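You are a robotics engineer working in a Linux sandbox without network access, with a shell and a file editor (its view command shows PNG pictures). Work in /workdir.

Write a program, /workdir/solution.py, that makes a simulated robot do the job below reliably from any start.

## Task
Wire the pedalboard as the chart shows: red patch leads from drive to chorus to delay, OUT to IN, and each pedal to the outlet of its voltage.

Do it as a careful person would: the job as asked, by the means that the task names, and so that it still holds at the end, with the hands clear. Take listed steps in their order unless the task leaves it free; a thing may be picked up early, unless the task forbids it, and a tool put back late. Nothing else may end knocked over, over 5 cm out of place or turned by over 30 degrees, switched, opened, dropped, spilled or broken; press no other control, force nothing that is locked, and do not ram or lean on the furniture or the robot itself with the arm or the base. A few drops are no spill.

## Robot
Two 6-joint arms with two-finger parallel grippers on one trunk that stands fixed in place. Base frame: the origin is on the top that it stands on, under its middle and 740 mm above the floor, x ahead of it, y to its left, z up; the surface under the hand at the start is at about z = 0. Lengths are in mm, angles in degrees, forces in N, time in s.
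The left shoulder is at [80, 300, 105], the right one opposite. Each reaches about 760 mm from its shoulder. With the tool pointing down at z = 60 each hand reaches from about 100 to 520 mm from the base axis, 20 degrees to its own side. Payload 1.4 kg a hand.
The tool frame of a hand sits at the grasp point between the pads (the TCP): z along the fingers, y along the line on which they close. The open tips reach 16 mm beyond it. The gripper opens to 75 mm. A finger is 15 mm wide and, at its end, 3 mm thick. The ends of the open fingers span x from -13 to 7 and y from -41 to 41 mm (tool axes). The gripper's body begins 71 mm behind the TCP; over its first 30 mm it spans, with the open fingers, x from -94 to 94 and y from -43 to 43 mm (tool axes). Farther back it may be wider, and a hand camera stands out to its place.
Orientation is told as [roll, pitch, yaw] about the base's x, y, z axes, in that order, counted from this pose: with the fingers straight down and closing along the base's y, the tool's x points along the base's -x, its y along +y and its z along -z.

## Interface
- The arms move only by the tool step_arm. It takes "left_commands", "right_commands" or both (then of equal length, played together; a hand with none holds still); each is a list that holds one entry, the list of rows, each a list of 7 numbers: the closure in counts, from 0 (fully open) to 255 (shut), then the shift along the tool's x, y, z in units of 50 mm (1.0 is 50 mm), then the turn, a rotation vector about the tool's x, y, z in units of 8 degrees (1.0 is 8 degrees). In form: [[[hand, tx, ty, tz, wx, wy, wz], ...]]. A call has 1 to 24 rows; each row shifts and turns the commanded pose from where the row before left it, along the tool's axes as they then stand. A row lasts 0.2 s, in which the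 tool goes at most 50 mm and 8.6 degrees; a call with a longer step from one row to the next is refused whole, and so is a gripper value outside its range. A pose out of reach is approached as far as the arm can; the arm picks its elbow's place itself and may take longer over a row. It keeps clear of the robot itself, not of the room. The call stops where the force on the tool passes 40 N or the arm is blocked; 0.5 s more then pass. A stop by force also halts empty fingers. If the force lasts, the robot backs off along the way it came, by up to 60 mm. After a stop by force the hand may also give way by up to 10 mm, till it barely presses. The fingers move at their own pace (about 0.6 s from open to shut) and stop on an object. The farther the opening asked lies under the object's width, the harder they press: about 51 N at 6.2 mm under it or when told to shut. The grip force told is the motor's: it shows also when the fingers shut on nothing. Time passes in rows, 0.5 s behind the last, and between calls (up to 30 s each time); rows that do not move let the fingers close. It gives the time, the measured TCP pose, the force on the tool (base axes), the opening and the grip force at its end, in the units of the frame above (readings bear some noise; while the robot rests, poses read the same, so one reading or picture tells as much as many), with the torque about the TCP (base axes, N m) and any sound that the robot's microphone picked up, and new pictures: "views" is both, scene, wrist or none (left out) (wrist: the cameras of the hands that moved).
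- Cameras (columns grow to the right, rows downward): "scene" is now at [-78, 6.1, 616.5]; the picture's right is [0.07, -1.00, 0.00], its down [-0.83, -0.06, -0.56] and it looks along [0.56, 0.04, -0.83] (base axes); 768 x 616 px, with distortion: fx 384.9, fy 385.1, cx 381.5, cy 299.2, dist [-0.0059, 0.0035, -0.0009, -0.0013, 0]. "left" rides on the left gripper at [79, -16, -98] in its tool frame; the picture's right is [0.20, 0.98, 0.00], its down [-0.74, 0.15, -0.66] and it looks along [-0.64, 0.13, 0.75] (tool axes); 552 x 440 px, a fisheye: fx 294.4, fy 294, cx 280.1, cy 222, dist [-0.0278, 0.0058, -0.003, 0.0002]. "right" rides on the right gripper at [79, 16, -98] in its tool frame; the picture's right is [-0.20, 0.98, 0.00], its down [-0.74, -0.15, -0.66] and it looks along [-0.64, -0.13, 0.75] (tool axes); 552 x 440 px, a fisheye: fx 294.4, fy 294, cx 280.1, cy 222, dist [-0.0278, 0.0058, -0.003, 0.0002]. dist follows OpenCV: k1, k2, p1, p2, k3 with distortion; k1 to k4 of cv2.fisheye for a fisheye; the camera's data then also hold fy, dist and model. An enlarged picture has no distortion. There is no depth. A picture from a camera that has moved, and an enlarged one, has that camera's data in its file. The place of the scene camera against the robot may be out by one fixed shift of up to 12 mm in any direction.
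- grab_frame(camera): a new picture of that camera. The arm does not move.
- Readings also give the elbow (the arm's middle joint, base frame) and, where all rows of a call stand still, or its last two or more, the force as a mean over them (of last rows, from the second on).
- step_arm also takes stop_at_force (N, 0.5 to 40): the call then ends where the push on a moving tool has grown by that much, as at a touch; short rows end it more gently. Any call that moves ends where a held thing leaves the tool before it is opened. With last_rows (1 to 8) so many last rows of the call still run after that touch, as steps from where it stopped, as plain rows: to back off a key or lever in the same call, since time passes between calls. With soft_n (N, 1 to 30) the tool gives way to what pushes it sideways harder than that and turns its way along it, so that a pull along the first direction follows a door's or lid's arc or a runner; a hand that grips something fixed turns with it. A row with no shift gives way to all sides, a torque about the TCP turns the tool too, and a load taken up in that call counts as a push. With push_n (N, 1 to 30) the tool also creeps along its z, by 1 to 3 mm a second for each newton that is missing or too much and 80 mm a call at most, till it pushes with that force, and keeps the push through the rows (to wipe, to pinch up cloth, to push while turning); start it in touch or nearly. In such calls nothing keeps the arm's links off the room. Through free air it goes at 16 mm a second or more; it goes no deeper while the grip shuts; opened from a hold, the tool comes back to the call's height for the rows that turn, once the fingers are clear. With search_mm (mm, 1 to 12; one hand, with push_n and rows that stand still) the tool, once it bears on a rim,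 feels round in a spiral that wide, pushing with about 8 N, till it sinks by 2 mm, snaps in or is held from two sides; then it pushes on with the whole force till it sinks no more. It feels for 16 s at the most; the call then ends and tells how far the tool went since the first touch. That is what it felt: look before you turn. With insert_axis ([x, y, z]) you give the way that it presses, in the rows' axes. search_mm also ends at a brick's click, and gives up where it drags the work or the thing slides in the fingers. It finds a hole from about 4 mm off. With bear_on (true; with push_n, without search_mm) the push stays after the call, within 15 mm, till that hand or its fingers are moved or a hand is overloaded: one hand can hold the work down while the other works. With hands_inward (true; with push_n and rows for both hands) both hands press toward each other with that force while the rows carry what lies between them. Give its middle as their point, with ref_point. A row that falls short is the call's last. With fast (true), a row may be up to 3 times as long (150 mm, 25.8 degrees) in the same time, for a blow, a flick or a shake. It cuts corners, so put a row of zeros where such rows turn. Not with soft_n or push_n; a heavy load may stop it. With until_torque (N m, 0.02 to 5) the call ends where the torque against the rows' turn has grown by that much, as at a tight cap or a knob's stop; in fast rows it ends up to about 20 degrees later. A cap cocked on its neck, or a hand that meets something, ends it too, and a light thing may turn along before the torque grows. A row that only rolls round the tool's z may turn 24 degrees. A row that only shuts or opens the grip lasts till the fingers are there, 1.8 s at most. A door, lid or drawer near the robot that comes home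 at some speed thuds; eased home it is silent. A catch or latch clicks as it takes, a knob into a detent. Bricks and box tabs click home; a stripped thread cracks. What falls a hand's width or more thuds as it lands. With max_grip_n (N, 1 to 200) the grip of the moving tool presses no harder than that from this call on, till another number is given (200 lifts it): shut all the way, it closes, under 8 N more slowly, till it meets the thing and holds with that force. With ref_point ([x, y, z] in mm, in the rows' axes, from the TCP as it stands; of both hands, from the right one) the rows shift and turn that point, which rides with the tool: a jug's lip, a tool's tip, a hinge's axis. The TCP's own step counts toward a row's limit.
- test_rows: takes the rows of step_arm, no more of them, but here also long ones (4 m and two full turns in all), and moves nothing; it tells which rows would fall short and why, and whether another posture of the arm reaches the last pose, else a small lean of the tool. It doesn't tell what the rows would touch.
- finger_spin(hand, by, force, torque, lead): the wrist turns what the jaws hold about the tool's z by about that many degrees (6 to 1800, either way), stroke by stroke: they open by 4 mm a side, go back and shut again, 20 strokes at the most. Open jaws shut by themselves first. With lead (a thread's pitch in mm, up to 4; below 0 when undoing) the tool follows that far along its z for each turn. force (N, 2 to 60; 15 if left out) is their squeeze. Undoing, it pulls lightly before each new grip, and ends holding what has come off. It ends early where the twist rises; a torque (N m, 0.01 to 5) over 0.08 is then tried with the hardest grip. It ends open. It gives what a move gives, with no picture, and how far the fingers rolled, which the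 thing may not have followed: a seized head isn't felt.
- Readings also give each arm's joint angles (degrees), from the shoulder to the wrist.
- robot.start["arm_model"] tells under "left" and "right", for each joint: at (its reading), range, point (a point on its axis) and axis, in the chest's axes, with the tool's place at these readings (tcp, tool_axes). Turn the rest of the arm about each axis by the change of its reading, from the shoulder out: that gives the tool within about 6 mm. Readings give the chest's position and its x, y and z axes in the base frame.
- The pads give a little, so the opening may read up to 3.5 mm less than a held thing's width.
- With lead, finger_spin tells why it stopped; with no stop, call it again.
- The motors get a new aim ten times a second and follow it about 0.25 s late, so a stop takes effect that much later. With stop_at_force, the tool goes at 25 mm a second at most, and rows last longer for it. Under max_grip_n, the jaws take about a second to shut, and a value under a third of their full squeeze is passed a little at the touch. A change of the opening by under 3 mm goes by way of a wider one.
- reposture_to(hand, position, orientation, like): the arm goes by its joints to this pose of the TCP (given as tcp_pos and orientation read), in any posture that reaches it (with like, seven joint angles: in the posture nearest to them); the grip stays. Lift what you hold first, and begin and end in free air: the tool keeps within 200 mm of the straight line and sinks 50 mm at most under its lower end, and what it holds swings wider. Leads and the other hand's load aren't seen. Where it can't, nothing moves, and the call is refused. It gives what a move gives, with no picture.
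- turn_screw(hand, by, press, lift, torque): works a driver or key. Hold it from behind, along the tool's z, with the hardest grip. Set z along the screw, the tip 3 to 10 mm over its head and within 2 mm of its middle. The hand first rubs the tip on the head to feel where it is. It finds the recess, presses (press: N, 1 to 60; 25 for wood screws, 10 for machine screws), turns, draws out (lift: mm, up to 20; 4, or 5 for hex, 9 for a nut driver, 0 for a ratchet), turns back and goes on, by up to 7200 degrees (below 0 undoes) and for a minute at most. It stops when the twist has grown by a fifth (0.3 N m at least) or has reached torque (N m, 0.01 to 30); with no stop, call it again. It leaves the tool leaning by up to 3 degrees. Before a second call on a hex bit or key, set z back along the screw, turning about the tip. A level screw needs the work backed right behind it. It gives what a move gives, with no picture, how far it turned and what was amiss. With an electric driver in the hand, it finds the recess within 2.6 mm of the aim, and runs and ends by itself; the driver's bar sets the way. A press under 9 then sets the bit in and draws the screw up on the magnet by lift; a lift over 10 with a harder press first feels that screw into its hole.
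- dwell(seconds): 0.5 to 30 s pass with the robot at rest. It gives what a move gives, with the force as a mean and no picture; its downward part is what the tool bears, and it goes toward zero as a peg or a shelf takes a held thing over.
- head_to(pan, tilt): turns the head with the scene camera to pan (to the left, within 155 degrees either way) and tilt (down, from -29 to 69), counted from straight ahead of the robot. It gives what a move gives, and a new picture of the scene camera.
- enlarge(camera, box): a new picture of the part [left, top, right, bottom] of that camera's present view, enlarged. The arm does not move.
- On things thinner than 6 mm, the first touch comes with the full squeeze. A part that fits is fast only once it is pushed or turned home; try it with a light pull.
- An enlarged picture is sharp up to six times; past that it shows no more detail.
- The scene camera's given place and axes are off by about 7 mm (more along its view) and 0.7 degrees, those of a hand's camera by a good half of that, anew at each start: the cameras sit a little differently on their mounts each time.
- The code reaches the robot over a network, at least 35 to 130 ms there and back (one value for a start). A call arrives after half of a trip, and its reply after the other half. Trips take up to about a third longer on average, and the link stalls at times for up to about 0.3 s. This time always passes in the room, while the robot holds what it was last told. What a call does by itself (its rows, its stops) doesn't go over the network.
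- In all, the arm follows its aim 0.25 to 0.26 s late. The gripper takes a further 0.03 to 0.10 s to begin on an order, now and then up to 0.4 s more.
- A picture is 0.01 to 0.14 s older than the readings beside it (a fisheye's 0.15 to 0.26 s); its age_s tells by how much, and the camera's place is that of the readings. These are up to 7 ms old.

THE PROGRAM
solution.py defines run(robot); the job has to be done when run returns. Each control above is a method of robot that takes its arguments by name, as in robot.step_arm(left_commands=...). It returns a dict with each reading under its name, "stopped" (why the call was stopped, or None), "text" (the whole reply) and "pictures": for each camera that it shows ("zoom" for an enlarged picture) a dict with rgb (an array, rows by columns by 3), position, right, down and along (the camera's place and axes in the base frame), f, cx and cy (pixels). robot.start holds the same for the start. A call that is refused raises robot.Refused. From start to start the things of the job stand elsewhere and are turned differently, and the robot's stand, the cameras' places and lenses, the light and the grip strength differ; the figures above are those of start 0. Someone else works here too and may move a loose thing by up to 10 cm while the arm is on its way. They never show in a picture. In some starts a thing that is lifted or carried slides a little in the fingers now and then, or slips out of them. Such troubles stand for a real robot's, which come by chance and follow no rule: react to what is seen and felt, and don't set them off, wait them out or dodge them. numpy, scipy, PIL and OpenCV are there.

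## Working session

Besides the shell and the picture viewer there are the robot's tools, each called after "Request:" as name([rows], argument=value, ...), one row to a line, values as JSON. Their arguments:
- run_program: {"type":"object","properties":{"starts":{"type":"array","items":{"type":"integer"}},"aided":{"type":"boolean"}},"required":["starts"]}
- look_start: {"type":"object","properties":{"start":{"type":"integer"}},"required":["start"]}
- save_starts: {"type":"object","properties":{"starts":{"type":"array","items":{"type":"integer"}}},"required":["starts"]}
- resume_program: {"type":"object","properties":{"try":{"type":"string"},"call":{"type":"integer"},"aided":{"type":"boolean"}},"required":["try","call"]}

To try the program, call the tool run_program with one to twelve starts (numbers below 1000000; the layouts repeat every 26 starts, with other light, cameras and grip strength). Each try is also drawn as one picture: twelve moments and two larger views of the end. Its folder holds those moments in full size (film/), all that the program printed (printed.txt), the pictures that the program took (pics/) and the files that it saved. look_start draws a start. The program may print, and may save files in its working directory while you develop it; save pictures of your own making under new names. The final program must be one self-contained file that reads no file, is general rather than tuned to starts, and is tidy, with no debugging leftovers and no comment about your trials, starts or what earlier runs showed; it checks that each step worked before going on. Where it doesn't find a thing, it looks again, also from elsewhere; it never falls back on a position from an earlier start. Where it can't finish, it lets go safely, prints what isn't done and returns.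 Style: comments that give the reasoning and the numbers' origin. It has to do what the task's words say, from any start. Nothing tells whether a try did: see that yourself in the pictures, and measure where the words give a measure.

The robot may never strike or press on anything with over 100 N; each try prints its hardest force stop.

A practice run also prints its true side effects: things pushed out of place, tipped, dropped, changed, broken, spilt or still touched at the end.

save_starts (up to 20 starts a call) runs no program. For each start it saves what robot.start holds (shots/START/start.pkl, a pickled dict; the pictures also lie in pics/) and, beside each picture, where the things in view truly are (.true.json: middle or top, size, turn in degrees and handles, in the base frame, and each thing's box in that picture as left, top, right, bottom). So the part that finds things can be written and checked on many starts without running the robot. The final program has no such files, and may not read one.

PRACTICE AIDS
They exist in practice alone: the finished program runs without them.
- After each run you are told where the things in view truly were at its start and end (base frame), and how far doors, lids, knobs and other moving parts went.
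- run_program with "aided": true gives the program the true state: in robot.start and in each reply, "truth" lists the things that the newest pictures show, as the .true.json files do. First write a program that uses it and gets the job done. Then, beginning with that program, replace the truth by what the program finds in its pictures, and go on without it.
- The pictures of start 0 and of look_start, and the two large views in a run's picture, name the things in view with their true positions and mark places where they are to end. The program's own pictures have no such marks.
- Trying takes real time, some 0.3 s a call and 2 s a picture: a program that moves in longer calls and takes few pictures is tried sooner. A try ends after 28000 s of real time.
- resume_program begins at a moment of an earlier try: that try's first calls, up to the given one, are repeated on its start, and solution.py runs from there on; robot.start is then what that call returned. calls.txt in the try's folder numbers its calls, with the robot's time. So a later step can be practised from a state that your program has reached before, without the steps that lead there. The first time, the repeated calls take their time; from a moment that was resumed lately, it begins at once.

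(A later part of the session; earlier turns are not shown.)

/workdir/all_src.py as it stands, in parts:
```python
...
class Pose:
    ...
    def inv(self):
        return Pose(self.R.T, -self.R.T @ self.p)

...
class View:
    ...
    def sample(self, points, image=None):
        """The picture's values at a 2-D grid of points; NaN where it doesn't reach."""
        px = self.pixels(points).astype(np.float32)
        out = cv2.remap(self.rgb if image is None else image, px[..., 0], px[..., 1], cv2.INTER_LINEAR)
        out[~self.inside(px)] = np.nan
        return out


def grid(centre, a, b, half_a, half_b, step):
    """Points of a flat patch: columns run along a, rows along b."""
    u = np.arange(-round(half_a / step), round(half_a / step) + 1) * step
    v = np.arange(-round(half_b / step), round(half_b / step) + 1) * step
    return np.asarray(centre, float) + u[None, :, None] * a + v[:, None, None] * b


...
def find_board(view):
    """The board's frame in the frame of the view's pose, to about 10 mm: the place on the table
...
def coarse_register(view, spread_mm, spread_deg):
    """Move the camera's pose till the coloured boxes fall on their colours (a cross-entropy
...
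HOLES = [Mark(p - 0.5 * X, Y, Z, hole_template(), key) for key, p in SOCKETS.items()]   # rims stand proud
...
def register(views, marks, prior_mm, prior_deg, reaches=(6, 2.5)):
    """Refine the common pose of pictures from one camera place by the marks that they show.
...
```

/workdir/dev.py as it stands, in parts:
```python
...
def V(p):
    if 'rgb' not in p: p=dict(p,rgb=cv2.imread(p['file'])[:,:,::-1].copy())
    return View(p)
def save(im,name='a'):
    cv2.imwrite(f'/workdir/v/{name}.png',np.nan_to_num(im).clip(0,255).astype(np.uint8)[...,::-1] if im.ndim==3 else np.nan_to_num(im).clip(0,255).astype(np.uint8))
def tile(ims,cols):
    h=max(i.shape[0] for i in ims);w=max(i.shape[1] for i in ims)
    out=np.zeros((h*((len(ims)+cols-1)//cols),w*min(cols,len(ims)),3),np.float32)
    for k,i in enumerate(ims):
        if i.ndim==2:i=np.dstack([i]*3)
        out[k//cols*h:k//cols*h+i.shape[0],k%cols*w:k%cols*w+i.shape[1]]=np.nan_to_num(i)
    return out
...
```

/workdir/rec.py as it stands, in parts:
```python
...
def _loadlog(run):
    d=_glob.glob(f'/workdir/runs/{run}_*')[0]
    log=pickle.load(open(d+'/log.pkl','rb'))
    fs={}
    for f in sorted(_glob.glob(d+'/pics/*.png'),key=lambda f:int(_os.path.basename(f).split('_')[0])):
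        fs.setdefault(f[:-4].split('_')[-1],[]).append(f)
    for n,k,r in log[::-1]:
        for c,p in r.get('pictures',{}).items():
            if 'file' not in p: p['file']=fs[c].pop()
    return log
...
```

Request:
run_program(starts=[26,27,28,29,30,31,32,33,34,35,36,37])

```text
start 26: the program ran to its end; ended at 14 s after 10 calls; force stops 0; side effects: none; picture: runs/012_start26/film.png
truly, at the start (base frame, mm): red patch lead middle [158.0, 316.0, 3.0]; patch plug middle [229.0, 239.0, 7.0], turned -14.0 degrees; patch plug middle [195.0, 218.0, 7.0], turned -22.0 degrees; red patch lead middle [331.0, 256.0, 3.0]; patch plug middle [349.0, 153.0, 7.0], turned -47.0 degrees; patch plug middle [309.0, 154.0, 7.0], turned -55.0 degrees; black power lead middle [218.0, -146.0, 2.0]; black power plug middle [221.0, 5.0, 6.0], turned -1.0 degrees; black power plug middle [261.0, -1.0, 6.0], turned 2.0 degrees; black power lead middle [339.0, -130.0, 2.0]; black power plug middle [314.0, 11.0, 6.0], turned 24.0 degrees; black power plug middle [352.0, 23.0, 6.0], turned 24.0 degrees; black power lead middle [467.0, -275.0, 2.0]; black power plug middle [597.0, -199.0, 6.0], turned -60.0 degrees; black power plug middle [612.0, -236.0, 6.0], turned -56.0 degrees; pedalboard middle [458.0, 83.0, 40.0], turned -90.0 degrees
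truly, at the end (base frame, mm): red patch lead middle [158.0, 316.0, 3.0]; patch plug middle [229.0, 239.0, 7.0], turned -14.0 degrees; patch plug middle [195.0, 218.0, 7.0], turned -22.0 degrees; red patch lead middle [331.0, 256.0, 3.0]; patch plug middle [349.0, 153.0, 7.0], turned -47.0 degrees; patch plug middle [309.0, 154.0, 7.0], turned -55.0 degrees; black power lead middle [218.0, -146.0, 2.0]; black power plug middle [221.0, 5.0, 6.0], turned -1.0 degrees; black power plug middle [261.0, -1.0, 6.0], turned 2.0 degrees; black power lead middle [339.0, -130.0, 2.0]; black power plug middle [314.0, 11.0, 6.0], turned 24.0 degrees; black power plug middle [352.0, 23.0, 6.0], turned 24.0 degrees; black power lead middle [467.0, -275.0, 2.0]; black power plug middle [612.0, -236.0, 6.0], turned -56.0 degrees; pedalboard middle [458.0, 83.0, 40.0], turned -90.0 degrees; wiring chart middle [636.0, 69.0, 133.0], turned -90.0 degrees

start 27: the program ran to its end; ended at 13 s after 10 calls; force stops 0; side effects: none; picture: runs/012_start27/film.png
truly, at the start (base frame, mm): red patch lead middle [180.0, 204.0, 3.0]; patch plug middle [220.0, 107.0, 7.0], turned -34.0 degrees; patch plug middle [181.0, 100.0, 7.0], turned -42.0 degrees; red patch lead middle [346.0, 268.0, 3.0]; patch plug middle [348.0, 163.0, 7.0], turned -56.0 degrees; patch plug middle [308.0, 170.0, 7.0], turned -64.0 degrees; black power lead middle [250.0, -223.0, 4.0]; black power plug middle [226.0, -73.0, 6.0], turned 3.0 degrees; black power plug middle [266.0, -75.0, 5.0], turned 3.0 degrees; black power lead middle [321.0, -199.0, 2.0]; black power plug middle [313.0, -48.0, 6.0], turned 3.0 degrees; black power plug middle [352.0, -52.0, 6.0], turned 9.0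 degrees; black power lead middle [271.0, -328.0, 3.0]; black power plug middle [420.0, -300.0, 6.0], turned -85.0 degrees; black power plug middle [422.0, -340.0, 6.0], turned -60.0 degrees; pedalboard middle [463.0, -12.0, 40.0], turned -89.0 degrees
truly, at the end (base frame, mm): red patch lead middle [180.0, 204.0, 3.0]; patch plug middle [220.0, 107.0, 7.0], turned -34.0 degrees; patch plug middle [181.0, 100.0, 7.0], turned -42.0 degrees; red patch lead middle [346.0, 268.0, 3.0]; patch plug middle [348.0, 163.0, 7.0], turned -56.0 degrees; patch plug middle [308.0, 170.0, 7.0], turned -64.0 degrees; black power lead middle [250.0, -223.0, 4.0]; black power plug middle [226.0, -73.0, 6.0], turned 3.0 degrees; black power plug middle [266.0, -75.0, 5.0], turned 3.0 degrees; black power lead middle [321.0, -199.0, 2.0]; black power plug middle [313.0, -48.0, 6.0], turned 3.0 degrees; black power plug middle [352.0, -52.0, 6.0], turned 9.0 degrees; black power lead middle [271.0, -328.0, 3.0]; black power plug middle [420.0, -300.0, 6.0], turned -85.0 degrees; black power plug middle [422.0, -340.0, 6.0], turned -60.0 degrees; pedalboard middle [463.0, -12.0, 40.0], turned -89.0 degrees

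start 28: the program ran to its end; ended at 12 s after 10 calls; force stops 0; side effects: none; picture: runs/012_start28/film.png
truly, at the start (base frame, mm): red patch lead middle [184.0, 208.0, 3.0]; patch plug middle [263.0, 139.0, 7.0], turned -8.0 degrees; patch plug middle [231.0, 114.0, 7.0], turned -16.0 degrees; red patch lead middle [329.0, 259.0, 3.0]; patch plug middle [355.0, 157.0, 7.0], turned -43.0 degrees; patch plug middle [315.0, 155.0, 7.0], turned -51.0 degrees; black power lead middle [277.0, -196.0, 2.0]; black power plug middle [226.0, -54.0, 6.0], turned 20.0 degrees; black power plug middle [265.0, -46.0, 6.0], turned 23.0 degrees; black power lead middle [367.0, -169.0, 2.0]; black power plug middle [314.0, -39.0, 6.0], turned 39.0 degrees; black power plug middle [348.0, -18.0, 6.0], turned 40.0 degrees; black power lead middle [267.0, -360.0, 2.0]; black power plug middle [417.0, -348.0, 6.0], turned -86.0 degrees; black power plug middle [415.0, -388.0, 6.0], turned -83.0 degrees; pedalboard middle [471.0, 3.0, 40.0], turned -90.0 degrees
truly, at the end (base frame, mm): red patch lead middle [184.0, 208.0, 3.0]; patch plug middle [263.0, 139.0, 7.0], turned -8.0 degrees; patch plug middle [231.0, 114.0, 7.0], turned -16.0 degrees; red patch lead middle [329.0, 259.0, 3.0]; patch plug middle [355.0, 157.0, 7.0], turned -43.0 degrees; patch plug middle [315.0, 155.0, 7.0], turned -51.0 degrees; black power lead middle [277.0, -196.0, 2.0]; black power plug middle [226.0, -54.0, 6.0], turned 20.0 degrees; black power plug middle [265.0, -46.0, 6.0], turned 23.0 degrees; black power lead middle [367.0, -169.0, 2.0]; black power plug middle [314.0, -39.0, 6.0], turned 39.0 degrees; black power plug middle [348.0, -18.0, 6.0],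 turned 40.0 degrees; black power lead middle [267.0, -360.0, 2.0]; black power plug middle [417.0, -348.0, 6.0], turned -86.0 degrees; black power plug middle [415.0, -388.0, 6.0], turned -83.0 degrees; pedalboard middle [471.0, 3.0, 40.0], turned -90.0 degrees

start 29: the program ran to its end; ended at 13 s after 10 calls; force stops 0; side effects: none; picture: runs/012_start29/film.png
truly, at the start (base frame, mm): red patch lead middle [266.0, 319.0, 3.0]; patch plug middle [275.0, 214.0, 7.0], turned -52.0 degrees; patch plug middle [235.0, 219.0, 7.0], turned -60.0 degrees; red patch lead middle [199.0, 187.0, 3.0]; patch plug middle [265.0, 105.0, 7.0], turned -18.0 degrees; patch plug middle [229.0, 87.0, 7.0], turned -26.0 degrees; black power lead middle [217.0, -224.0, 2.0]; black power plug middle [227.0, -74.0, 6.0], turned -4.0 degrees; black power plug middle [266.0, -82.0, 6.0], turned 0.0 degrees; black power lead middle [348.0, -148.0, 2.0]; black power plug middle [329.0, 2.0, 6.0], turned 7.0 degrees; black power plug middle [369.0, 1.0, 6.0], turned 10.0 degrees; black power lead middle [472.0, -224.0, 28.0]; black power plug middle [616.0, -242.0, 6.0], turned 53.0 degrees; black power plug middle [600.0, -279.0, 6.0], turned 65.0 degrees; pedalboard middle [465.0, 8.0, 40.0], turned -91.0 degrees
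truly, at the end (base frame, mm): red patch lead middle [266.0, 319.0, 3.0]; patch plug middle [275.0, 214.0, 7.0], turned -52.0 degrees; patch plug middle [235.0, 219.0, 7.0], turned -60.0 degrees; red patch lead middle [199.0, 187.0, 3.0]; patch plug middle [265.0, 105.0, 7.0], turned -18.0 degrees; patch plug middle [229.0, 87.0, 7.0], turned -26.0 degrees; black power lead middle [217.0, -224.0, 2.0]; black power plug middle [227.0, -74.0, 6.0], turned -4.0 degrees; black power plug middle [266.0, -82.0, 6.0], turned 0.0 degrees; black power lead middle [348.0, -148.0, 2.0]; black power plug middle [329.0, 2.0, 6.0], turned 7.0 degrees; black power plug middle [369.0, 1.0, 6.0], turned 10.0 degrees; black power lead middle [472.0, -224.0, 28.0]; pedalboard middle [465.0, 8.0, 40.0], turned -91.0 degrees; wiring chart middle [637.0, 3.0, 133.0], turned -90.0 degrees

start 30: the program ran to its end; ended at 13 s after 10 calls; force stops 0; side effects: none; picture: runs/012_start30/film.png
truly, at the start (base frame, mm): red patch lead middle [178.0, 209.0, 3.0]; patch plug middle [228.0, 117.0, 7.0], turned -28.0 degrees; patch plug middle [190.0, 105.0, 7.0], turned -36.0 degrees; red patch lead middle [340.0, 308.0, 3.0]; patch plug middle [365.0, 207.0, 7.0], turned -43.0 degrees; patch plug middle [326.0, 205.0, 7.0], turned -51.0 degrees; black power lead middle [321.0, -72.0, 2.0]; black power plug middle [310.0, 78.0, 6.0], turned 7.0 degrees; black power plug middle [350.0, 76.0, 6.0], turned 27.0 degrees; black power lead middle [399.0, -148.0, 2.0]; black power plug middle [327.0, -16.0, 6.0], turned -74.0 degrees; black power plug middle [364.0, -1.0, 6.0], turned 44.0 degrees; black power lead middle [315.0, -331.0, 2.0]; black power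 plug middle [465.0, -342.0, 6.0], turned -94.0 degrees; black power plug middle [457.0, -381.0, 6.0], turned -91.0 degrees; pedalboard middle [471.0, 3.0, 40.0], turned -90.0 degrees
truly, at the end (base frame, mm): red patch lead middle [178.0, 209.0, 3.0]; patch plug middle [228.0, 117.0, 7.0], turned -28.0 degrees; patch plug middle [190.0, 105.0, 7.0], turned -36.0 degrees; red patch lead middle [340.0, 308.0, 3.0]; patch plug middle [365.0, 207.0, 7.0], turned -43.0 degrees; patch plug middle [326.0, 205.0, 7.0], turned -51.0 degrees; black power lead middle [321.0, -72.0, 2.0]; black power plug middle [310.0, 78.0, 6.0], turned 7.0 degrees; black power plug middle [350.0, 76.0, 6.0], turned 27.0 degrees; black power lead middle [399.0, -148.0, 2.0]; black power plug middle [327.0, -16.0, 6.0], turned -74.0 degrees; black power plug middle [364.0, -1.0, 6.0], turned 44.0 degrees; black power lead middle [315.0, -331.0, 2.0]; black power plug middle [465.0, -342.0, 6.0], turned -94.0 degrees; black power plug middle [457.0, -381.0, 6.0], turned -91.0 degrees; pedalboard middle [471.0, 3.0, 40.0], turned -90.0 degrees

start 31: the program ran to its end; ended at 13 s after 10 calls; force stops 0; side effects: none; picture: runs/012_start31/film.png
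truly, at the start (base frame, mm): red patch lead middle [216.0, 229.0, 3.0]; patch plug middle [237.0, 127.0, 7.0], turned -45.0 degrees; patch plug middle [197.0, 127.0, 7.0], turned -53.0 degrees; red patch lead middle [354.0, 281.0, 3.0]; patch plug middle [358.0, 177.0, 7.0], turned -55.0 degrees; patch plug middle [318.0, 183.0, 7.0], turned -63.0 degrees; black power lead middle [299.0, -217.0, 7.0]; black power plug middle [218.0, -93.0, 6.0], turned 12.0 degrees; black power plug middle [255.0, -72.0, 5.0], turned 24.0 degrees; black power lead middle [322.0, -136.0, 4.0]; black power plug middle [330.0, 12.0, 5.0], turned -10.0 degrees; black power plug middle [370.0, 8.0, 5.0], turned -9.0 degrees; black power lead middle [309.0, -204.0, 4.0]; black power plug middle [449.0, -262.0, 5.0], turned 54.0 degrees; black power plug middle [425.0, -296.0, 5.0], turned -117.0 degrees; pedalboard middle [471.0, 53.0, 40.0], turned -90.0 degrees
truly, at the end (base frame, mm): red patch lead middle [216.0, 229.0, 3.0]; patch plug middle [237.0, 127.0, 7.0], turned -45.0 degrees; patch plug middle [197.0, 127.0, 7.0], turned -53.0 degrees; red patch lead middle [354.0, 281.0, 3.0]; patch plug middle [358.0, 177.0, 7.0], turned -55.0 degrees; patch plug middle [318.0, 183.0, 7.0], turned -63.0 degrees; black power lead middle [299.0, -217.0, 7.0]; black power plug middle [218.0, -93.0, 6.0], turned 12.0 degrees; black power plug middle [255.0, -72.0, 5.0], turned 24.0 degrees; black power lead middle [322.0, -136.0, 4.0]; black power plug middle [330.0, 12.0, 5.0], turned -10.0 degrees; black power plug middle [370.0, 8.0, 5.0], turned -9.0 degrees; black power lead middle [309.0, -204.0, 4.0]; black power plug middle [449.0, -262.0, 5.0], turned 54.0 degrees; black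 power plug middle [425.0, -296.0, 5.0], turned -117.0 degrees; pedalboard middle [471.0, 53.0, 40.0], turned -90.0 degrees

start 32: the program ran to its end; ended at 13 s after 10 calls; force stops 0; side effects: none; picture: runs/012_start32/film.png
truly, at the start (base frame, mm): red patch lead middle [242.0, 355.0, 3.0]; patch plug middle [214.0, 254.0, 7.0], turned -113.0 degrees; patch plug middle [179.0, 272.0, 7.0], turned -39.0 degrees; red patch lead middle [304.0, 413.0, 3.0]; patch plug middle [340.0, 316.0, 7.0], turned -158.0 degrees; patch plug middle [301.0, 308.0, 7.0], turned -3.0 degrees; black power lead middle [277.0, 70.0, 2.0]; black power plug middle [300.0, 216.0, 6.0], turned -7.0 degrees; black power plug middle [339.0, 208.0, 6.0], turned -6.0 degrees; black power lead middle [363.0, -100.0, 2.0]; black power plug middle [311.0, 42.0, 6.0], turned 20.0 degrees; black power plug middle [350.0, 50.0, 6.0], turned 23.0 degrees; black power lead middle [410.0, -319.0, 2.0]; black power plug middle [520.0, -216.0, 6.0], turned -47.0 degrees; black power plug middle [543.0, -249.0, 6.0], turned -44.0 degrees; pedalboard middle [463.0, 105.0, 40.0], turned -91.0 degrees
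truly, at the end (base frame, mm): red patch lead middle [242.0, 355.0, 3.0]; patch plug middle [214.0, 254.0, 7.0], turned -113.0 degrees; patch plug middle [179.0, 272.0, 7.0], turned -39.0 degrees; red patch lead middle [304.0, 413.0, 3.0]; patch plug middle [340.0, 316.0, 7.0], turned -158.0 degrees; patch plug middle [301.0, 308.0, 7.0], turned -3.0 degrees; black power lead middle [277.0, 70.0, 2.0]; black power plug middle [300.0, 216.0, 6.0], turned -7.0 degrees; black power plug middle [339.0, 208.0, 6.0], turned -6.0 degrees; black power lead middle [363.0, -100.0, 2.0]; black power plug middle [311.0, 42.0, 6.0], turned 20.0 degrees; black power plug middle [350.0, 50.0, 6.0], turned 23.0 degrees; black power lead middle [410.0, -319.0, 2.0]; black power plug middle [520.0, -216.0, 6.0], turned -47.0 degrees; black power plug middle [543.0, -249.0, 6.0], turned -44.0 degrees; pedalboard middle [463.0, 105.0, 40.0], turned -91.0 degrees

start 33: the program ran to its end; ended at 13 s after 10 calls; force stops 0; side effects: none; picture: runs/012_start33/film.png
truly, at the start (base frame, mm): red patch lead middle [214.0, 290.0, 3.0]; patch plug middle [233.0, 187.0, 7.0], turned -34.0 degrees; patch plug middle [193.0, 188.0, 7.0], turned -32.0 degrees; red patch lead middle [280.0, 283.0, 3.0]; patch plug middle [342.0, 199.0, 7.0], turned -101.0 degrees; patch plug middle [306.0, 182.0, 7.0], turned -17.0 degrees; black power lead middle [255.0, -43.0, 3.0]; black power plug middle [183.0, 90.0, 5.0], turned -161.0 degrees; black power plug middle [221.0, 103.0, 5.0], turned -160.0 degrees; black power lead middle [236.0, -97.0, 3.0]; black power plug middle [300.0, 39.0, 6.0], turned -85.0 degrees; black power plug middle [333.0, 17.0, 6.0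], turned -24.0 degrees; black power lead middle [450.0, -171.0, 2.0]; black power plug middle [603.0, -163.0, 6.0], turned -106.0 degrees; black power plug middle [588.0, -199.0, 6.0], turned -106.0 degrees; pedalboard middle [471.0, 103.0, 40.0], turned -90.0 degrees
truly, at the end (base frame, mm): red patch lead middle [214.0, 290.0, 3.0]; patch plug middle [233.0, 187.0, 7.0], turned -34.0 degrees; patch plug middle [193.0, 188.0, 7.0], turned -32.0 degrees; red patch lead middle [280.0, 283.0, 3.0]; patch plug middle [342.0, 199.0, 7.0], turned -101.0 degrees; patch plug middle [306.0, 182.0, 7.0], turned -17.0 degrees; black power lead middle [255.0, -43.0, 3.0]; black power plug middle [183.0, 90.0, 5.0], turned -161.0 degrees; black power plug middle [221.0, 103.0, 5.0], turned -160.0 degrees; black power lead middle [236.0, -97.0, 3.0]; black power plug middle [300.0, 39.0, 6.0], turned -85.0 degrees; black power plug middle [333.0, 17.0, 6.0], turned -24.0 degrees; black power lead middle [450.0, -171.0, 2.0]; pedalboard middle [471.0, 103.0, 40.0], turned -90.0 degrees; wiring chart middle [637.0, 103.0, 133.0], turned -90.0 degrees

start 34: the program ran to its end; ended at 14 s after 10 calls; force stops 0; side effects: none; picture: runs/012_start34/film.png
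truly, at the start (base frame, mm): red patch lead middle [144.0, 331.0, 3.0]; patch plug middle [204.0, 246.0, 7.0], turned -22.0 degrees; patch plug middle [167.0, 230.0, 7.0], turned -30.0 degrees; red patch lead middle [267.0, 366.0, 3.0]; patch plug middle [301.0, 267.0, 7.0], turned -38.0 degrees; patch plug middle [262.0, 262.0, 7.0], turned -45.0 degrees; black power lead middle [228.0, -26.0, 4.0]; black power plug middle [139.0, 96.0, 5.0], turned -150.0 degrees; black power plug middle [172.0, 112.0, 5.0], turned -157.0 degrees; black power lead middle [262.0, -87.0, 7.0]; black power plug middle [269.0, 63.0, 5.0], turned 166.0 degrees; black power plug middle [306.0, 56.0, 5.0], turned 176.0 degrees; black power lead middle [321.0, -139.0, 4.0]; black power plug middle [473.0, -148.0, 5.0], turned -103.0 degrees; black power plug middle [462.0, -188.0, 5.0], turned -103.0 degrees; pedalboard middle [416.0, 204.0, 40.0], turned -91.0 degrees
truly, at the end (base frame, mm): red patch lead middle [144.0, 331.0, 3.0]; patch plug middle [204.0, 246.0, 7.0], turned -22.0 degrees; patch plug middle [167.0, 230.0, 7.0], turned -30.0 degrees; red patch lead middle [267.0, 366.0, 3.0]; patch plug middle [301.0, 267.0, 7.0], turned -38.0 degrees; patch plug middle [262.0, 262.0, 7.0], turned -45.0 degrees; black power lead middle [228.0, -26.0, 4.0]; black power plug middle [139.0, 96.0, 5.0], turned -150.0 degrees; black power plug middle [172.0, 112.0, 5.0], turned -157.0 degrees; black power lead middle [262.0, -87.0, 7.0]; black power plug middle [269.0, 63.0, 5.0], turned 166.0 degrees; black power plug middle [306.0, 56.0, 5.0], turned 176.0 degrees; black power lead middle [321.0, -139.0, 4.0]; black power plug middle [473.0, -148.0, 5.0], turned -103.0 degrees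; black power plug middle [462.0, -188.0, 5.0], turned -103.0 degrees; pedalboard middle [416.0, 204.0, 40.0], turned -91.0 degrees

start 35: the program ran to its end; ended at 13 s after 10 calls; force stops 0; side effects: none; picture: runs/012_start35/film.png
truly, at the start (base frame, mm): red patch lead middle [228.0, 280.0, 3.0]; patch plug middle [234.0, 176.0, 7.0], turned -54.0 degrees; patch plug middle [195.0, 181.0, 7.0], turned -61.0 degrees; red patch lead middle [284.0, 278.0, 3.0]; patch plug middle [312.0, 177.0, 7.0], turned -41.0 degrees; patch plug middle [272.0, 174.0, 7.0], turned -49.0 degrees; black power lead middle [230.0, -136.0, 3.0]; black power plug middle [176.0, 5.0, 5.0], turned -165.0 degrees; black power plug middle [215.0, 14.0, 5.0], turned -168.0 degrees; black power lead middle [338.0, -94.0, 31.0]; black power plug middle [264.0, 21.0, 5.0], turned 32.0 degrees; black power plug middle [298.0, 41.0, 6.0], turned 39.0 degrees; black power lead middle [186.0, -164.0, 3.0]; black power plug middle [324.0, -218.0, 6.0], turned -126.0 degrees; black power plug middle [307.0, -256.0, 6.0], turned -170.0 degrees; pedalboard middle [415.0, 71.0, 40.0], turned -90.0 degrees
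truly, at the end (base frame, mm): red patch lead middle [228.0, 280.0, 3.0]; patch plug middle [234.0, 176.0, 7.0], turned -54.0 degrees; patch plug middle [195.0, 181.0, 7.0], turned -61.0 degrees; red patch lead middle [284.0, 278.0, 3.0]; patch plug middle [312.0, 177.0, 7.0], turned -41.0 degrees; patch plug middle [272.0, 174.0, 7.0], turned -49.0 degrees; black power lead middle [230.0, -136.0, 3.0]; black power plug middle [176.0, 5.0, 5.0], turned -165.0 degrees; black power plug middle [215.0, 14.0, 5.0], turned -168.0 degrees; black power lead middle [338.0, -94.0, 31.0]; black power plug middle [264.0, 21.0, 5.0], turned 32.0 degrees; black power plug middle [298.0, 41.0, 6.0], turned 39.0 degrees; black power lead middle [186.0, -164.0, 3.0]; black power plug middle [324.0, -218.0, 6.0], turned -126.0 degrees; black power plug middle [307.0, -256.0, 6.0], turned -170.0 degrees; pedalboard middle [415.0, 71.0, 40.0], turned -90.0 degrees

start 36: the program ran to its end; ended at 13 s after 10 calls; force stops 0; side effects: none; picture: runs/012_start36/film.png
truly, at the start (base frame, mm): red patch lead middle [197.0, 378.0, 3.0]; patch plug middle [225.0, 277.0, 7.0], turned -41.0 degrees; patch plug middle [186.0, 274.0, 7.0], turned -49.0 degrees; red patch lead middle [271.0, 326.0, 3.0]; patch plug middle [311.0, 229.0, 7.0], turned -35.0 degrees; patch plug middle [271.0, 222.0, 7.0], turned -43.0 degrees; black power lead middle [186.0, -177.0, 2.0]; black power plug middle [190.0, -26.0, 6.0], turned -2.0 degrees; black power plug middle [230.0, -33.0, 6.0], turned 1.0 degrees; black power lead middle [306.0, -34.0, 2.0]; black power plug middle [212.0, 84.0, 6.0], turned 38.0 degrees; black power plug middle [247.0, 105.0, 6.0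], turned 41.0 degrees; black power lead middle [301.0, -335.0, 2.0]; black power plug middle [435.0, -265.0, 6.0], turned -63.0 degrees; black power plug middle [448.0, -303.0, 6.0], turned -60.0 degrees; pedalboard middle [413.0, 60.0, 40.0], turned -90.0 degrees
truly, at the end (base frame, mm): red patch lead middle [197.0, 378.0, 3.0]; patch plug middle [225.0, 277.0, 7.0], turned -41.0 degrees; patch plug middle [186.0, 274.0, 7.0], turned -49.0 degrees; red patch lead middle [271.0, 326.0, 3.0]; patch plug middle [311.0, 229.0, 7.0], turned -35.0 degrees; patch plug middle [271.0, 222.0, 7.0], turned -43.0 degrees; black power lead middle [186.0, -177.0, 2.0]; black power plug middle [190.0, -26.0, 6.0], turned -2.0 degrees; black power plug middle [230.0, -33.0, 6.0], turned 1.0 degrees; black power lead middle [306.0, -34.0, 2.0]; black power plug middle [212.0, 84.0, 6.0], turned 38.0 degrees; black power plug middle [247.0, 105.0, 6.0], turned 41.0 degrees; black power lead middle [301.0, -335.0, 2.0]; black power plug middle [435.0, -265.0, 6.0], turned -63.0 degrees; black power plug middle [448.0, -303.0, 6.0], turned -60.0 degrees; pedalboard middle [413.0, 60.0, 40.0], turned -90.0 degrees

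start 37: the program ran to its end; ended at 13 s after 10 calls; force stops 0; side effects: none; picture: runs/012_start37/film.png
truly, at the start (base frame, mm): red patch lead middle [224.0, 233.0, 5.0]; patch plug middle [188.0, 135.0, 7.0], turned -31.0 degrees; patch plug middle [162.0, 150.0, 7.0], turned -28.0 degrees; red patch lead middle [273.0, 207.0, 3.0]; patch plug middle [292.0, 105.0, 7.0], turned -162.0 degrees; patch plug middle [259.0, 104.0, 7.0], turned -56.0 degrees; black power lead middle [228.0, -197.0, 3.0]; black power plug middle [210.0, -46.0, 5.0], turned 4.0 degrees; black power plug middle [253.0, -49.0, 5.0], turned -2.0 degrees; black power lead middle [289.0, -172.0, 2.0]; black power plug middle [297.0, -22.0, 6.0], turned 30.0 degrees; black power plug middle [336.0, -28.0, 6.0], turned 20.0 degrees; black power lead middle [494.0, -353.0, 2.0]; black power plug middle [605.0, -251.0, 6.0], turned -47.0 degrees; black power plug middle [628.0, -284.0, 6.0], turned -44.0 degrees; pedalboard middle [463.0, -3.0, 40.0], turned -89.0 degrees
truly, at the end (base frame, mm): red patch lead middle [224.0, 233.0, 5.0]; patch plug middle [188.0, 135.0, 7.0], turned -31.0 degrees; patch plug middle [162.0, 150.0, 7.0], turned -28.0 degrees; red patch lead middle [273.0, 207.0, 3.0]; patch plug middle [292.0, 105.0, 7.0], turned -162.0 degrees; patch plug middle [259.0, 104.0, 7.0], turned -56.0 degrees; black power lead middle [228.0, -197.0, 3.0]; black power plug middle [210.0, -46.0, 5.0], turned 4.0 degrees; black power plug middle [253.0, -49.0, 5.0], turned -2.0 degrees; black power lead middle [289.0, -172.0, 2.0]; black power plug middle [297.0, -22.0, 6.0], turned 30.0 degrees; black power plug middle [336.0, -28.0, 6.0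], turned 20.0 degrees; black power lead middle [494.0, -353.0, 2.0]; black power plug middle [628.0, -284.0, 6.0], turned -44.0 degrees; pedalboard middle [463.0, -3.0, 40.0], turned -89.0 degrees; wiring chart middle [637.0, 3.0, 133.0], turned -90.0 degrees
```

```bash
cd /workdir; for d in runs/0{12..23}_*; do echo $d; cat $d/out.txt; done
```

```text
runs/012_start26
[3] coarse 0.7011263922395807
[6] holes 14
[6] B [381.67  86.75   0.  ] 0.462088430878011
[8] left 0.75 24 [-11.66   3.89   2.01  -1.79   0.61  -0.14] tips None [ 77.67 -15.29 -98.51]
[10] right 0.58 14 [-4.76 -1.81 -3.97 -0.18 -0.32  2.9 ] tips None [ 79.57  16.39 -97.35]
runs/012_start27
[3] coarse 0.7321115893468637
[6] holes 14
[6] B [396.62 -24.63   0.  ] 0.7248986999630604
[8] left 0.82 23 [  8.23 -12.99  -8.27   1.98  -2.81  -3.06] tips None [ 77.54 -15.84 -98.68]
[10] right 0.45 15 [ 3.59 -8.1   3.17  1.12  0.54 -1.73] tips None [ 79.37  16.37 -97.46]
runs/012_start28
[3] coarse 0.6493270323052358
[6] holes 16
[6] B [388.72  15.81   0.  ] -0.1734206435644538
[8] left 0.74 14 [-1.45 27.05 -4.39  3.77  2.41  0.01] tips None [ 78.22 -17.07 -98.84]
[10] right 0.57 19 [-21.35  11.14  -0.55  -0.31  -0.75   0.25] tips None [ 78.34  16.29 -97.15]
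runs/012_start29
[3] coarse 0.7122770403657339
[6] holes 14
[6] B [397.87   3.68   0.  ] -0.7910379198962314
[8] left 0.74 19 [ 6.16  7.98 -3.19  0.96  2.88 -2.12] tips None [ 78.98 -15.6  -99.25]
[10] right 0.55 17 [-2.38 -2.58 -1.13  1.69 -2.6  -0.78] tips None [ 78.91  15.75 -96.88]
runs/012_start30
[3] coarse 0.6683949945711196
[6] holes 15
[6] B [398.39  -7.07   0.  ] 0.2099689207153837
[8] left 0.79 18 [-5.91 -2.07 -4.55  2.06  0.01 -1.57] tips None [ 77.52 -15.86 -98.69]
[10] right 0.45 15 [ 13.01 -16.    -3.22  -0.59   4.39   0.67] tips None [ 79.28  16.57 -97.17]
runs/012_start31
[3] coarse 0.7136336270349499
[6] holes 14
[6] B [389.17  55.63   0.  ] -0.08883679352365326
[8] left 0.66 21 [-5.69 10.53 -5.71  2.55  1.9  -0.76] tips None [ 78.17 -16.96 -98.55]
[10] right 0.55 10 [-15.8   -7.78  -6.65  -4.77   0.62   2.11] tips None [ 78.23  16.72 -97.03]
runs/012_start32
[3] coarse 0.6782117459600465
[6] holes 14
[6] B [385.01 101.15   0.  ] -0.4341504424362037
[8] left 0.79 23 [-20.37  -4.    -1.46   0.93  -3.19  -1.19] tips None [ 77.61 -15.97 -98.53]
[10] right 0.46 16 [-11.93  -7.21  -0.9   -0.51  -1.11   0.79] tips None [ 79.48  16.67 -97.16]
runs/012_start33
[3] coarse 0.694194204932703
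[6] holes 15
[6] B [408.29  99.43  -0.  ] -0.2182039149611838
[8] left 0.82 24 [  2.81 -11.88  -3.72  -1.7   -3.9    1.74] tips None [ 78.06 -16.68 -98.87]
[10] right 0.56 18 [-3.82  9.58  0.94  4.27 -4.87 -2.54] tips None [ 79.36  16.82 -96.72]
runs/012_start34
[3] coarse 0.5863345379825156
[6] holes 15
[6] B [348.44 214.3    0.  ] -0.4931763916461844
[8] left 0.77 17 [-3.95  3.97 -4.41 -1.47 -1.15  2.16] tips None [ 78.52 -17.26 -98.4 ]
[10] right 0.41 11 [17.29  1.25 -7.66 -4.1  -0.01  0.51] tips None [ 78.53  16.49 -97.1 ]
runs/012_start35
[3] coarse 0.6665883048400345
[6] holes 15
[6] B [343.72  84.53   0.  ] 0.23065040320269375
[8] left 0.79 15 [ -3.04   9.7  -11.56  -1.14  -2.36   0.84] tips None [ 78.18 -17.51 -98.8 ]
[10] right 0.52 15 [-1.83  9.08  1.28 -1.25  1.51 -1.65] tips None [ 78.34  16.97 -97.12]
runs/012_start36
[3] coarse 0.6039072284169784
[6] holes 15
[6] B [345.73  71.6    0.  ] -0.36616309407280906
[8] left 0.7 16 [ 9.27 22.13 -7.02  2.3   0.52 -0.25] tips None [ 78.   -17.17 -98.81]
[10] right 0.55 20 [-2.34 16.01 -9.31  1.65 -3.45  0.71] tips None [ 78.53  16.78 -96.88]
runs/012_start37
[3] coarse 0.765631168298367
[6] holes 13
[6] B [406.38  -5.     0.  ] -0.21534929438398587
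[8] left 0.83 24 [ 4.12  7.88 -6.5   0.26 -1.6  -3.56] tips None [ 78.94 -16.65 -98.89]
[10] right 0.5 15 [ 3.08  7.27 -4.56  2.17 -2.8  -5.37] tips None [ 78.51  16.09 -96.86]
runs/013_*
runs/014_*
runs/015_*
runs/016_*
runs/017_*
runs/018_*
runs/019_*
runs/020_*
runs/021_*
runs/022_*
runs/023_*cat: 'runs/013_*/out.txt': No such file or directory
cat: 'runs/014_*/out.txt': No such file or directory
cat: 'runs/015_*/out.txt': No such file or directory
cat: 'runs/016_*/out.txt': No such file or directory
cat: 'runs/017_*/out.txt': No such file or directory
cat: 'runs/018_*/out.txt': No such file or directory
cat: 'runs/019_*/out.txt': No such file or directory
cat: 'runs/020_*/out.txt': No such file or directory
cat: 'runs/021_*/out.txt': No such file or directory
cat: 'runs/022_*/out.txt': No such file or directory
cat: 'runs/023_*/out.txt': No such file or directory
```

```bash
cd /workdir && sed -i "s#d=_glob.glob(f'/workdir/runs/{run}_\*')\[0\]#d=_glob.glob(f'/workdir/runs/{run}*')[0]#" rec.py && cat > d2.py <<'E'
from dev import *
def scene_of(run):
    log=loadlog(run); pic=lambda i,c: V(log[i][2]['pictures'][c])
    s=pic(3,'scene'); B=find_board(s); s.pose=B.inv()@s.told; coarse_register(s,12,.8)
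    zs=[pic(i,'zoom') for i in (4,5,6)]
    for z in zs: z.pose=s.pose
    register(zs[:2],HOLES,10,.5,(8,3)); s.pose=zs[2].pose=zs[0].pose
    return s,zs
def mosaic(views,step=1.0,z=3):
    g=grid([-40,-90,z],-Y,-X,440,300,step); out=np.full(g.shape,np.nan,np.float32)
    for v in views[::-1]:
        im=v.sample(g); ok=~np.isnan(im[...,0]); out[ok]=im[ok]
    return out
E
python - <<'E'
import sys; sys.path.insert(0,'/workdir')
from d2 import *
ims=[]
for n in (26,29,30,31,33,34,35,37):
    s,zs=scene_of(f'012_start{n}'); ims.append(mosaic(zs+[s]))
save(tile(ims[:4],2),'a'); save(tile(ims[4:],2),'b')
E
```

```text
(no output)
```

View /workdir/v/a.png

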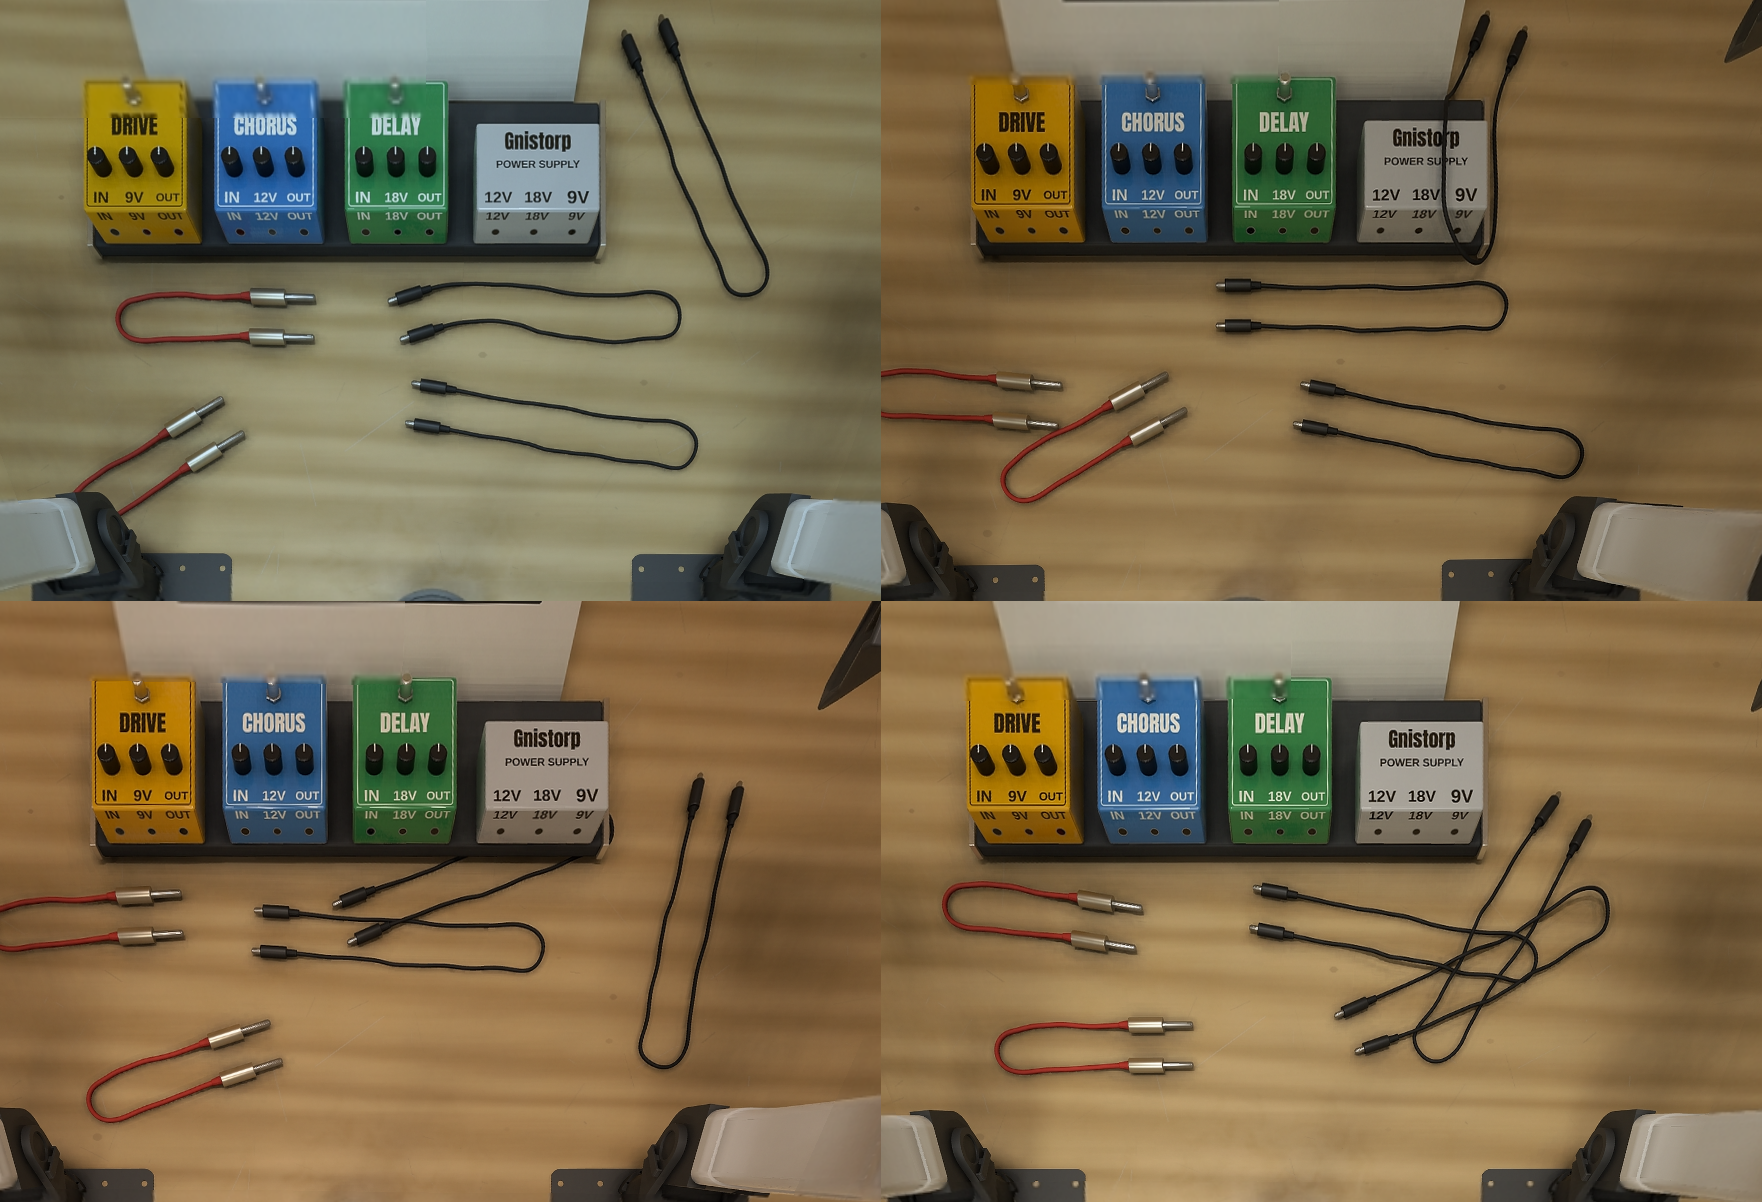

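View /workdir/v/b.png

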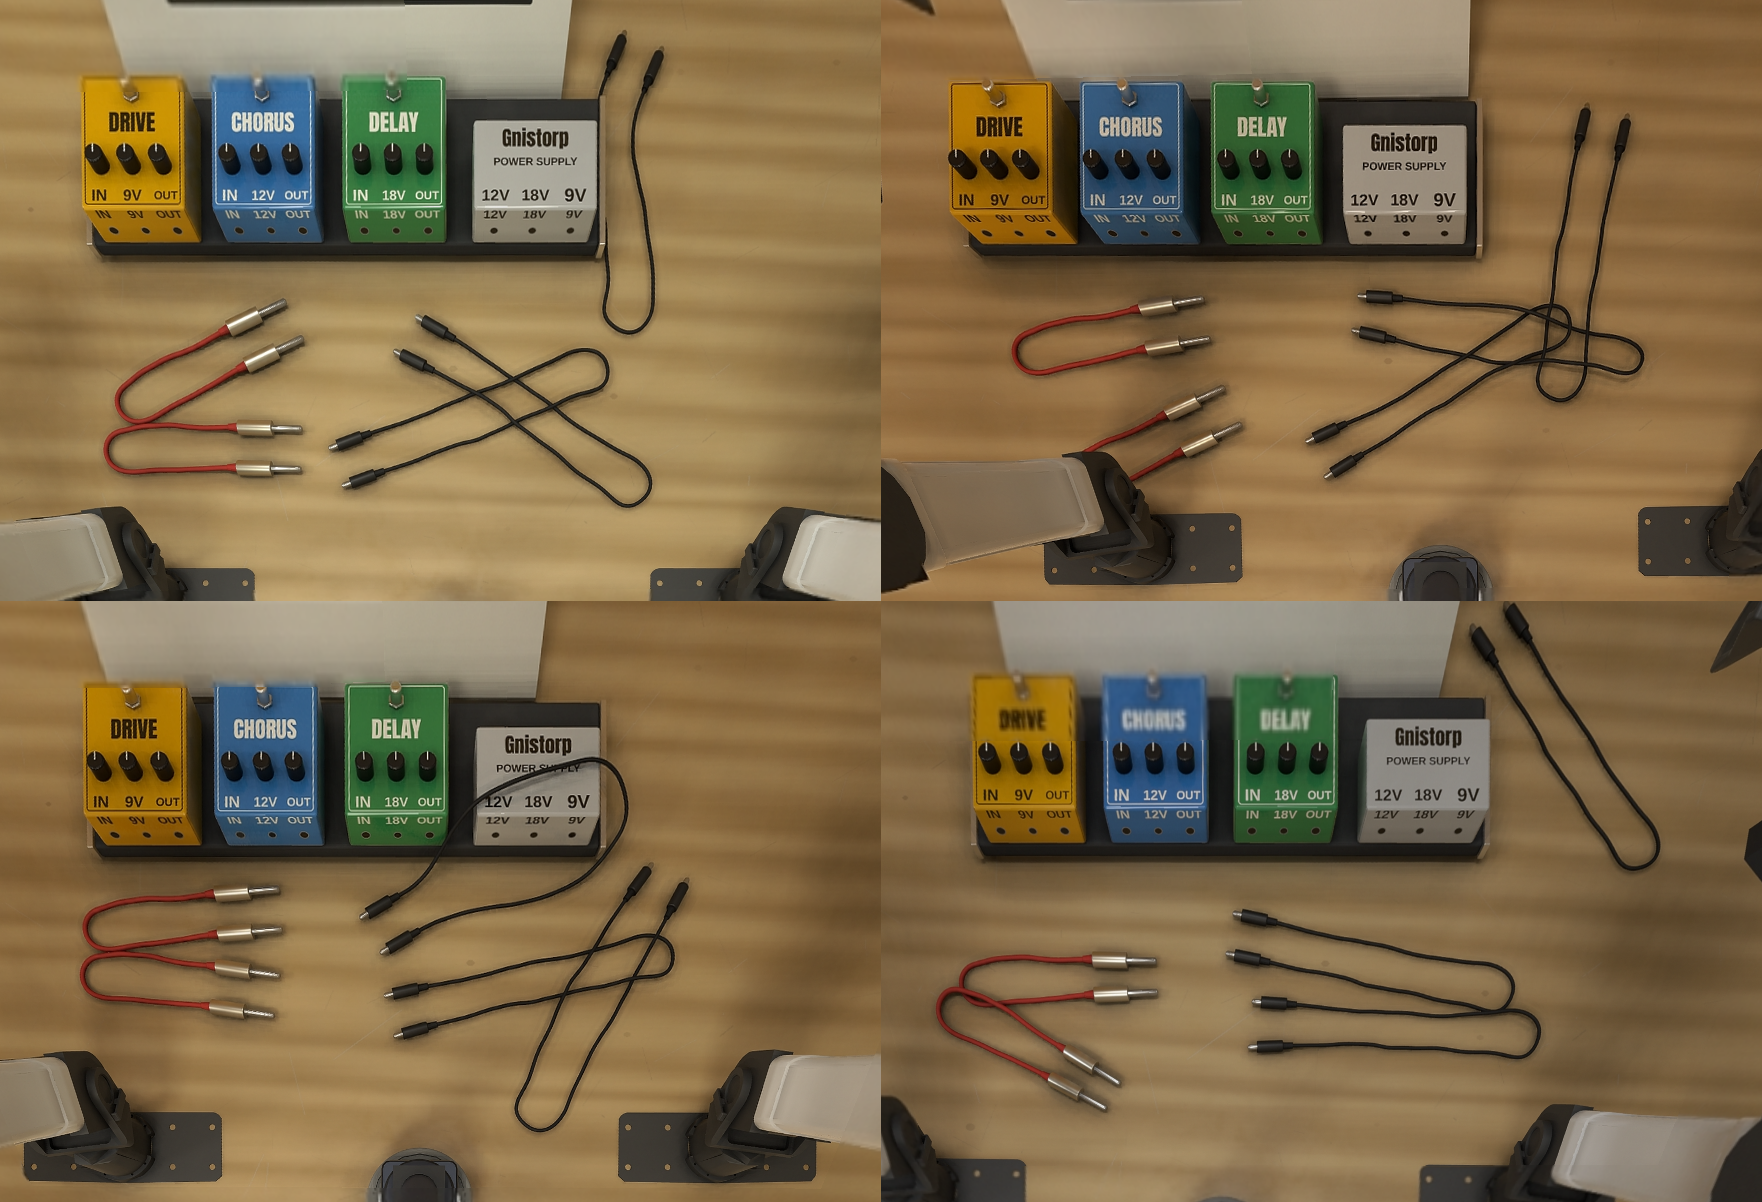

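```bash
cd /workdir
python - <<'E'
import sys; sys.path.insert(0,'/workdir')
from dev import *
log=loadlog('005')
ims=[cv2.resize(np.clip(V(log[i][2]['pictures']['zoom']).rgb*1.8,0,255),None,fx=.75,fy=.75) for i in (8,10,18,24)]
save(tile(ims,2))
E
```

```text
(no output)
```

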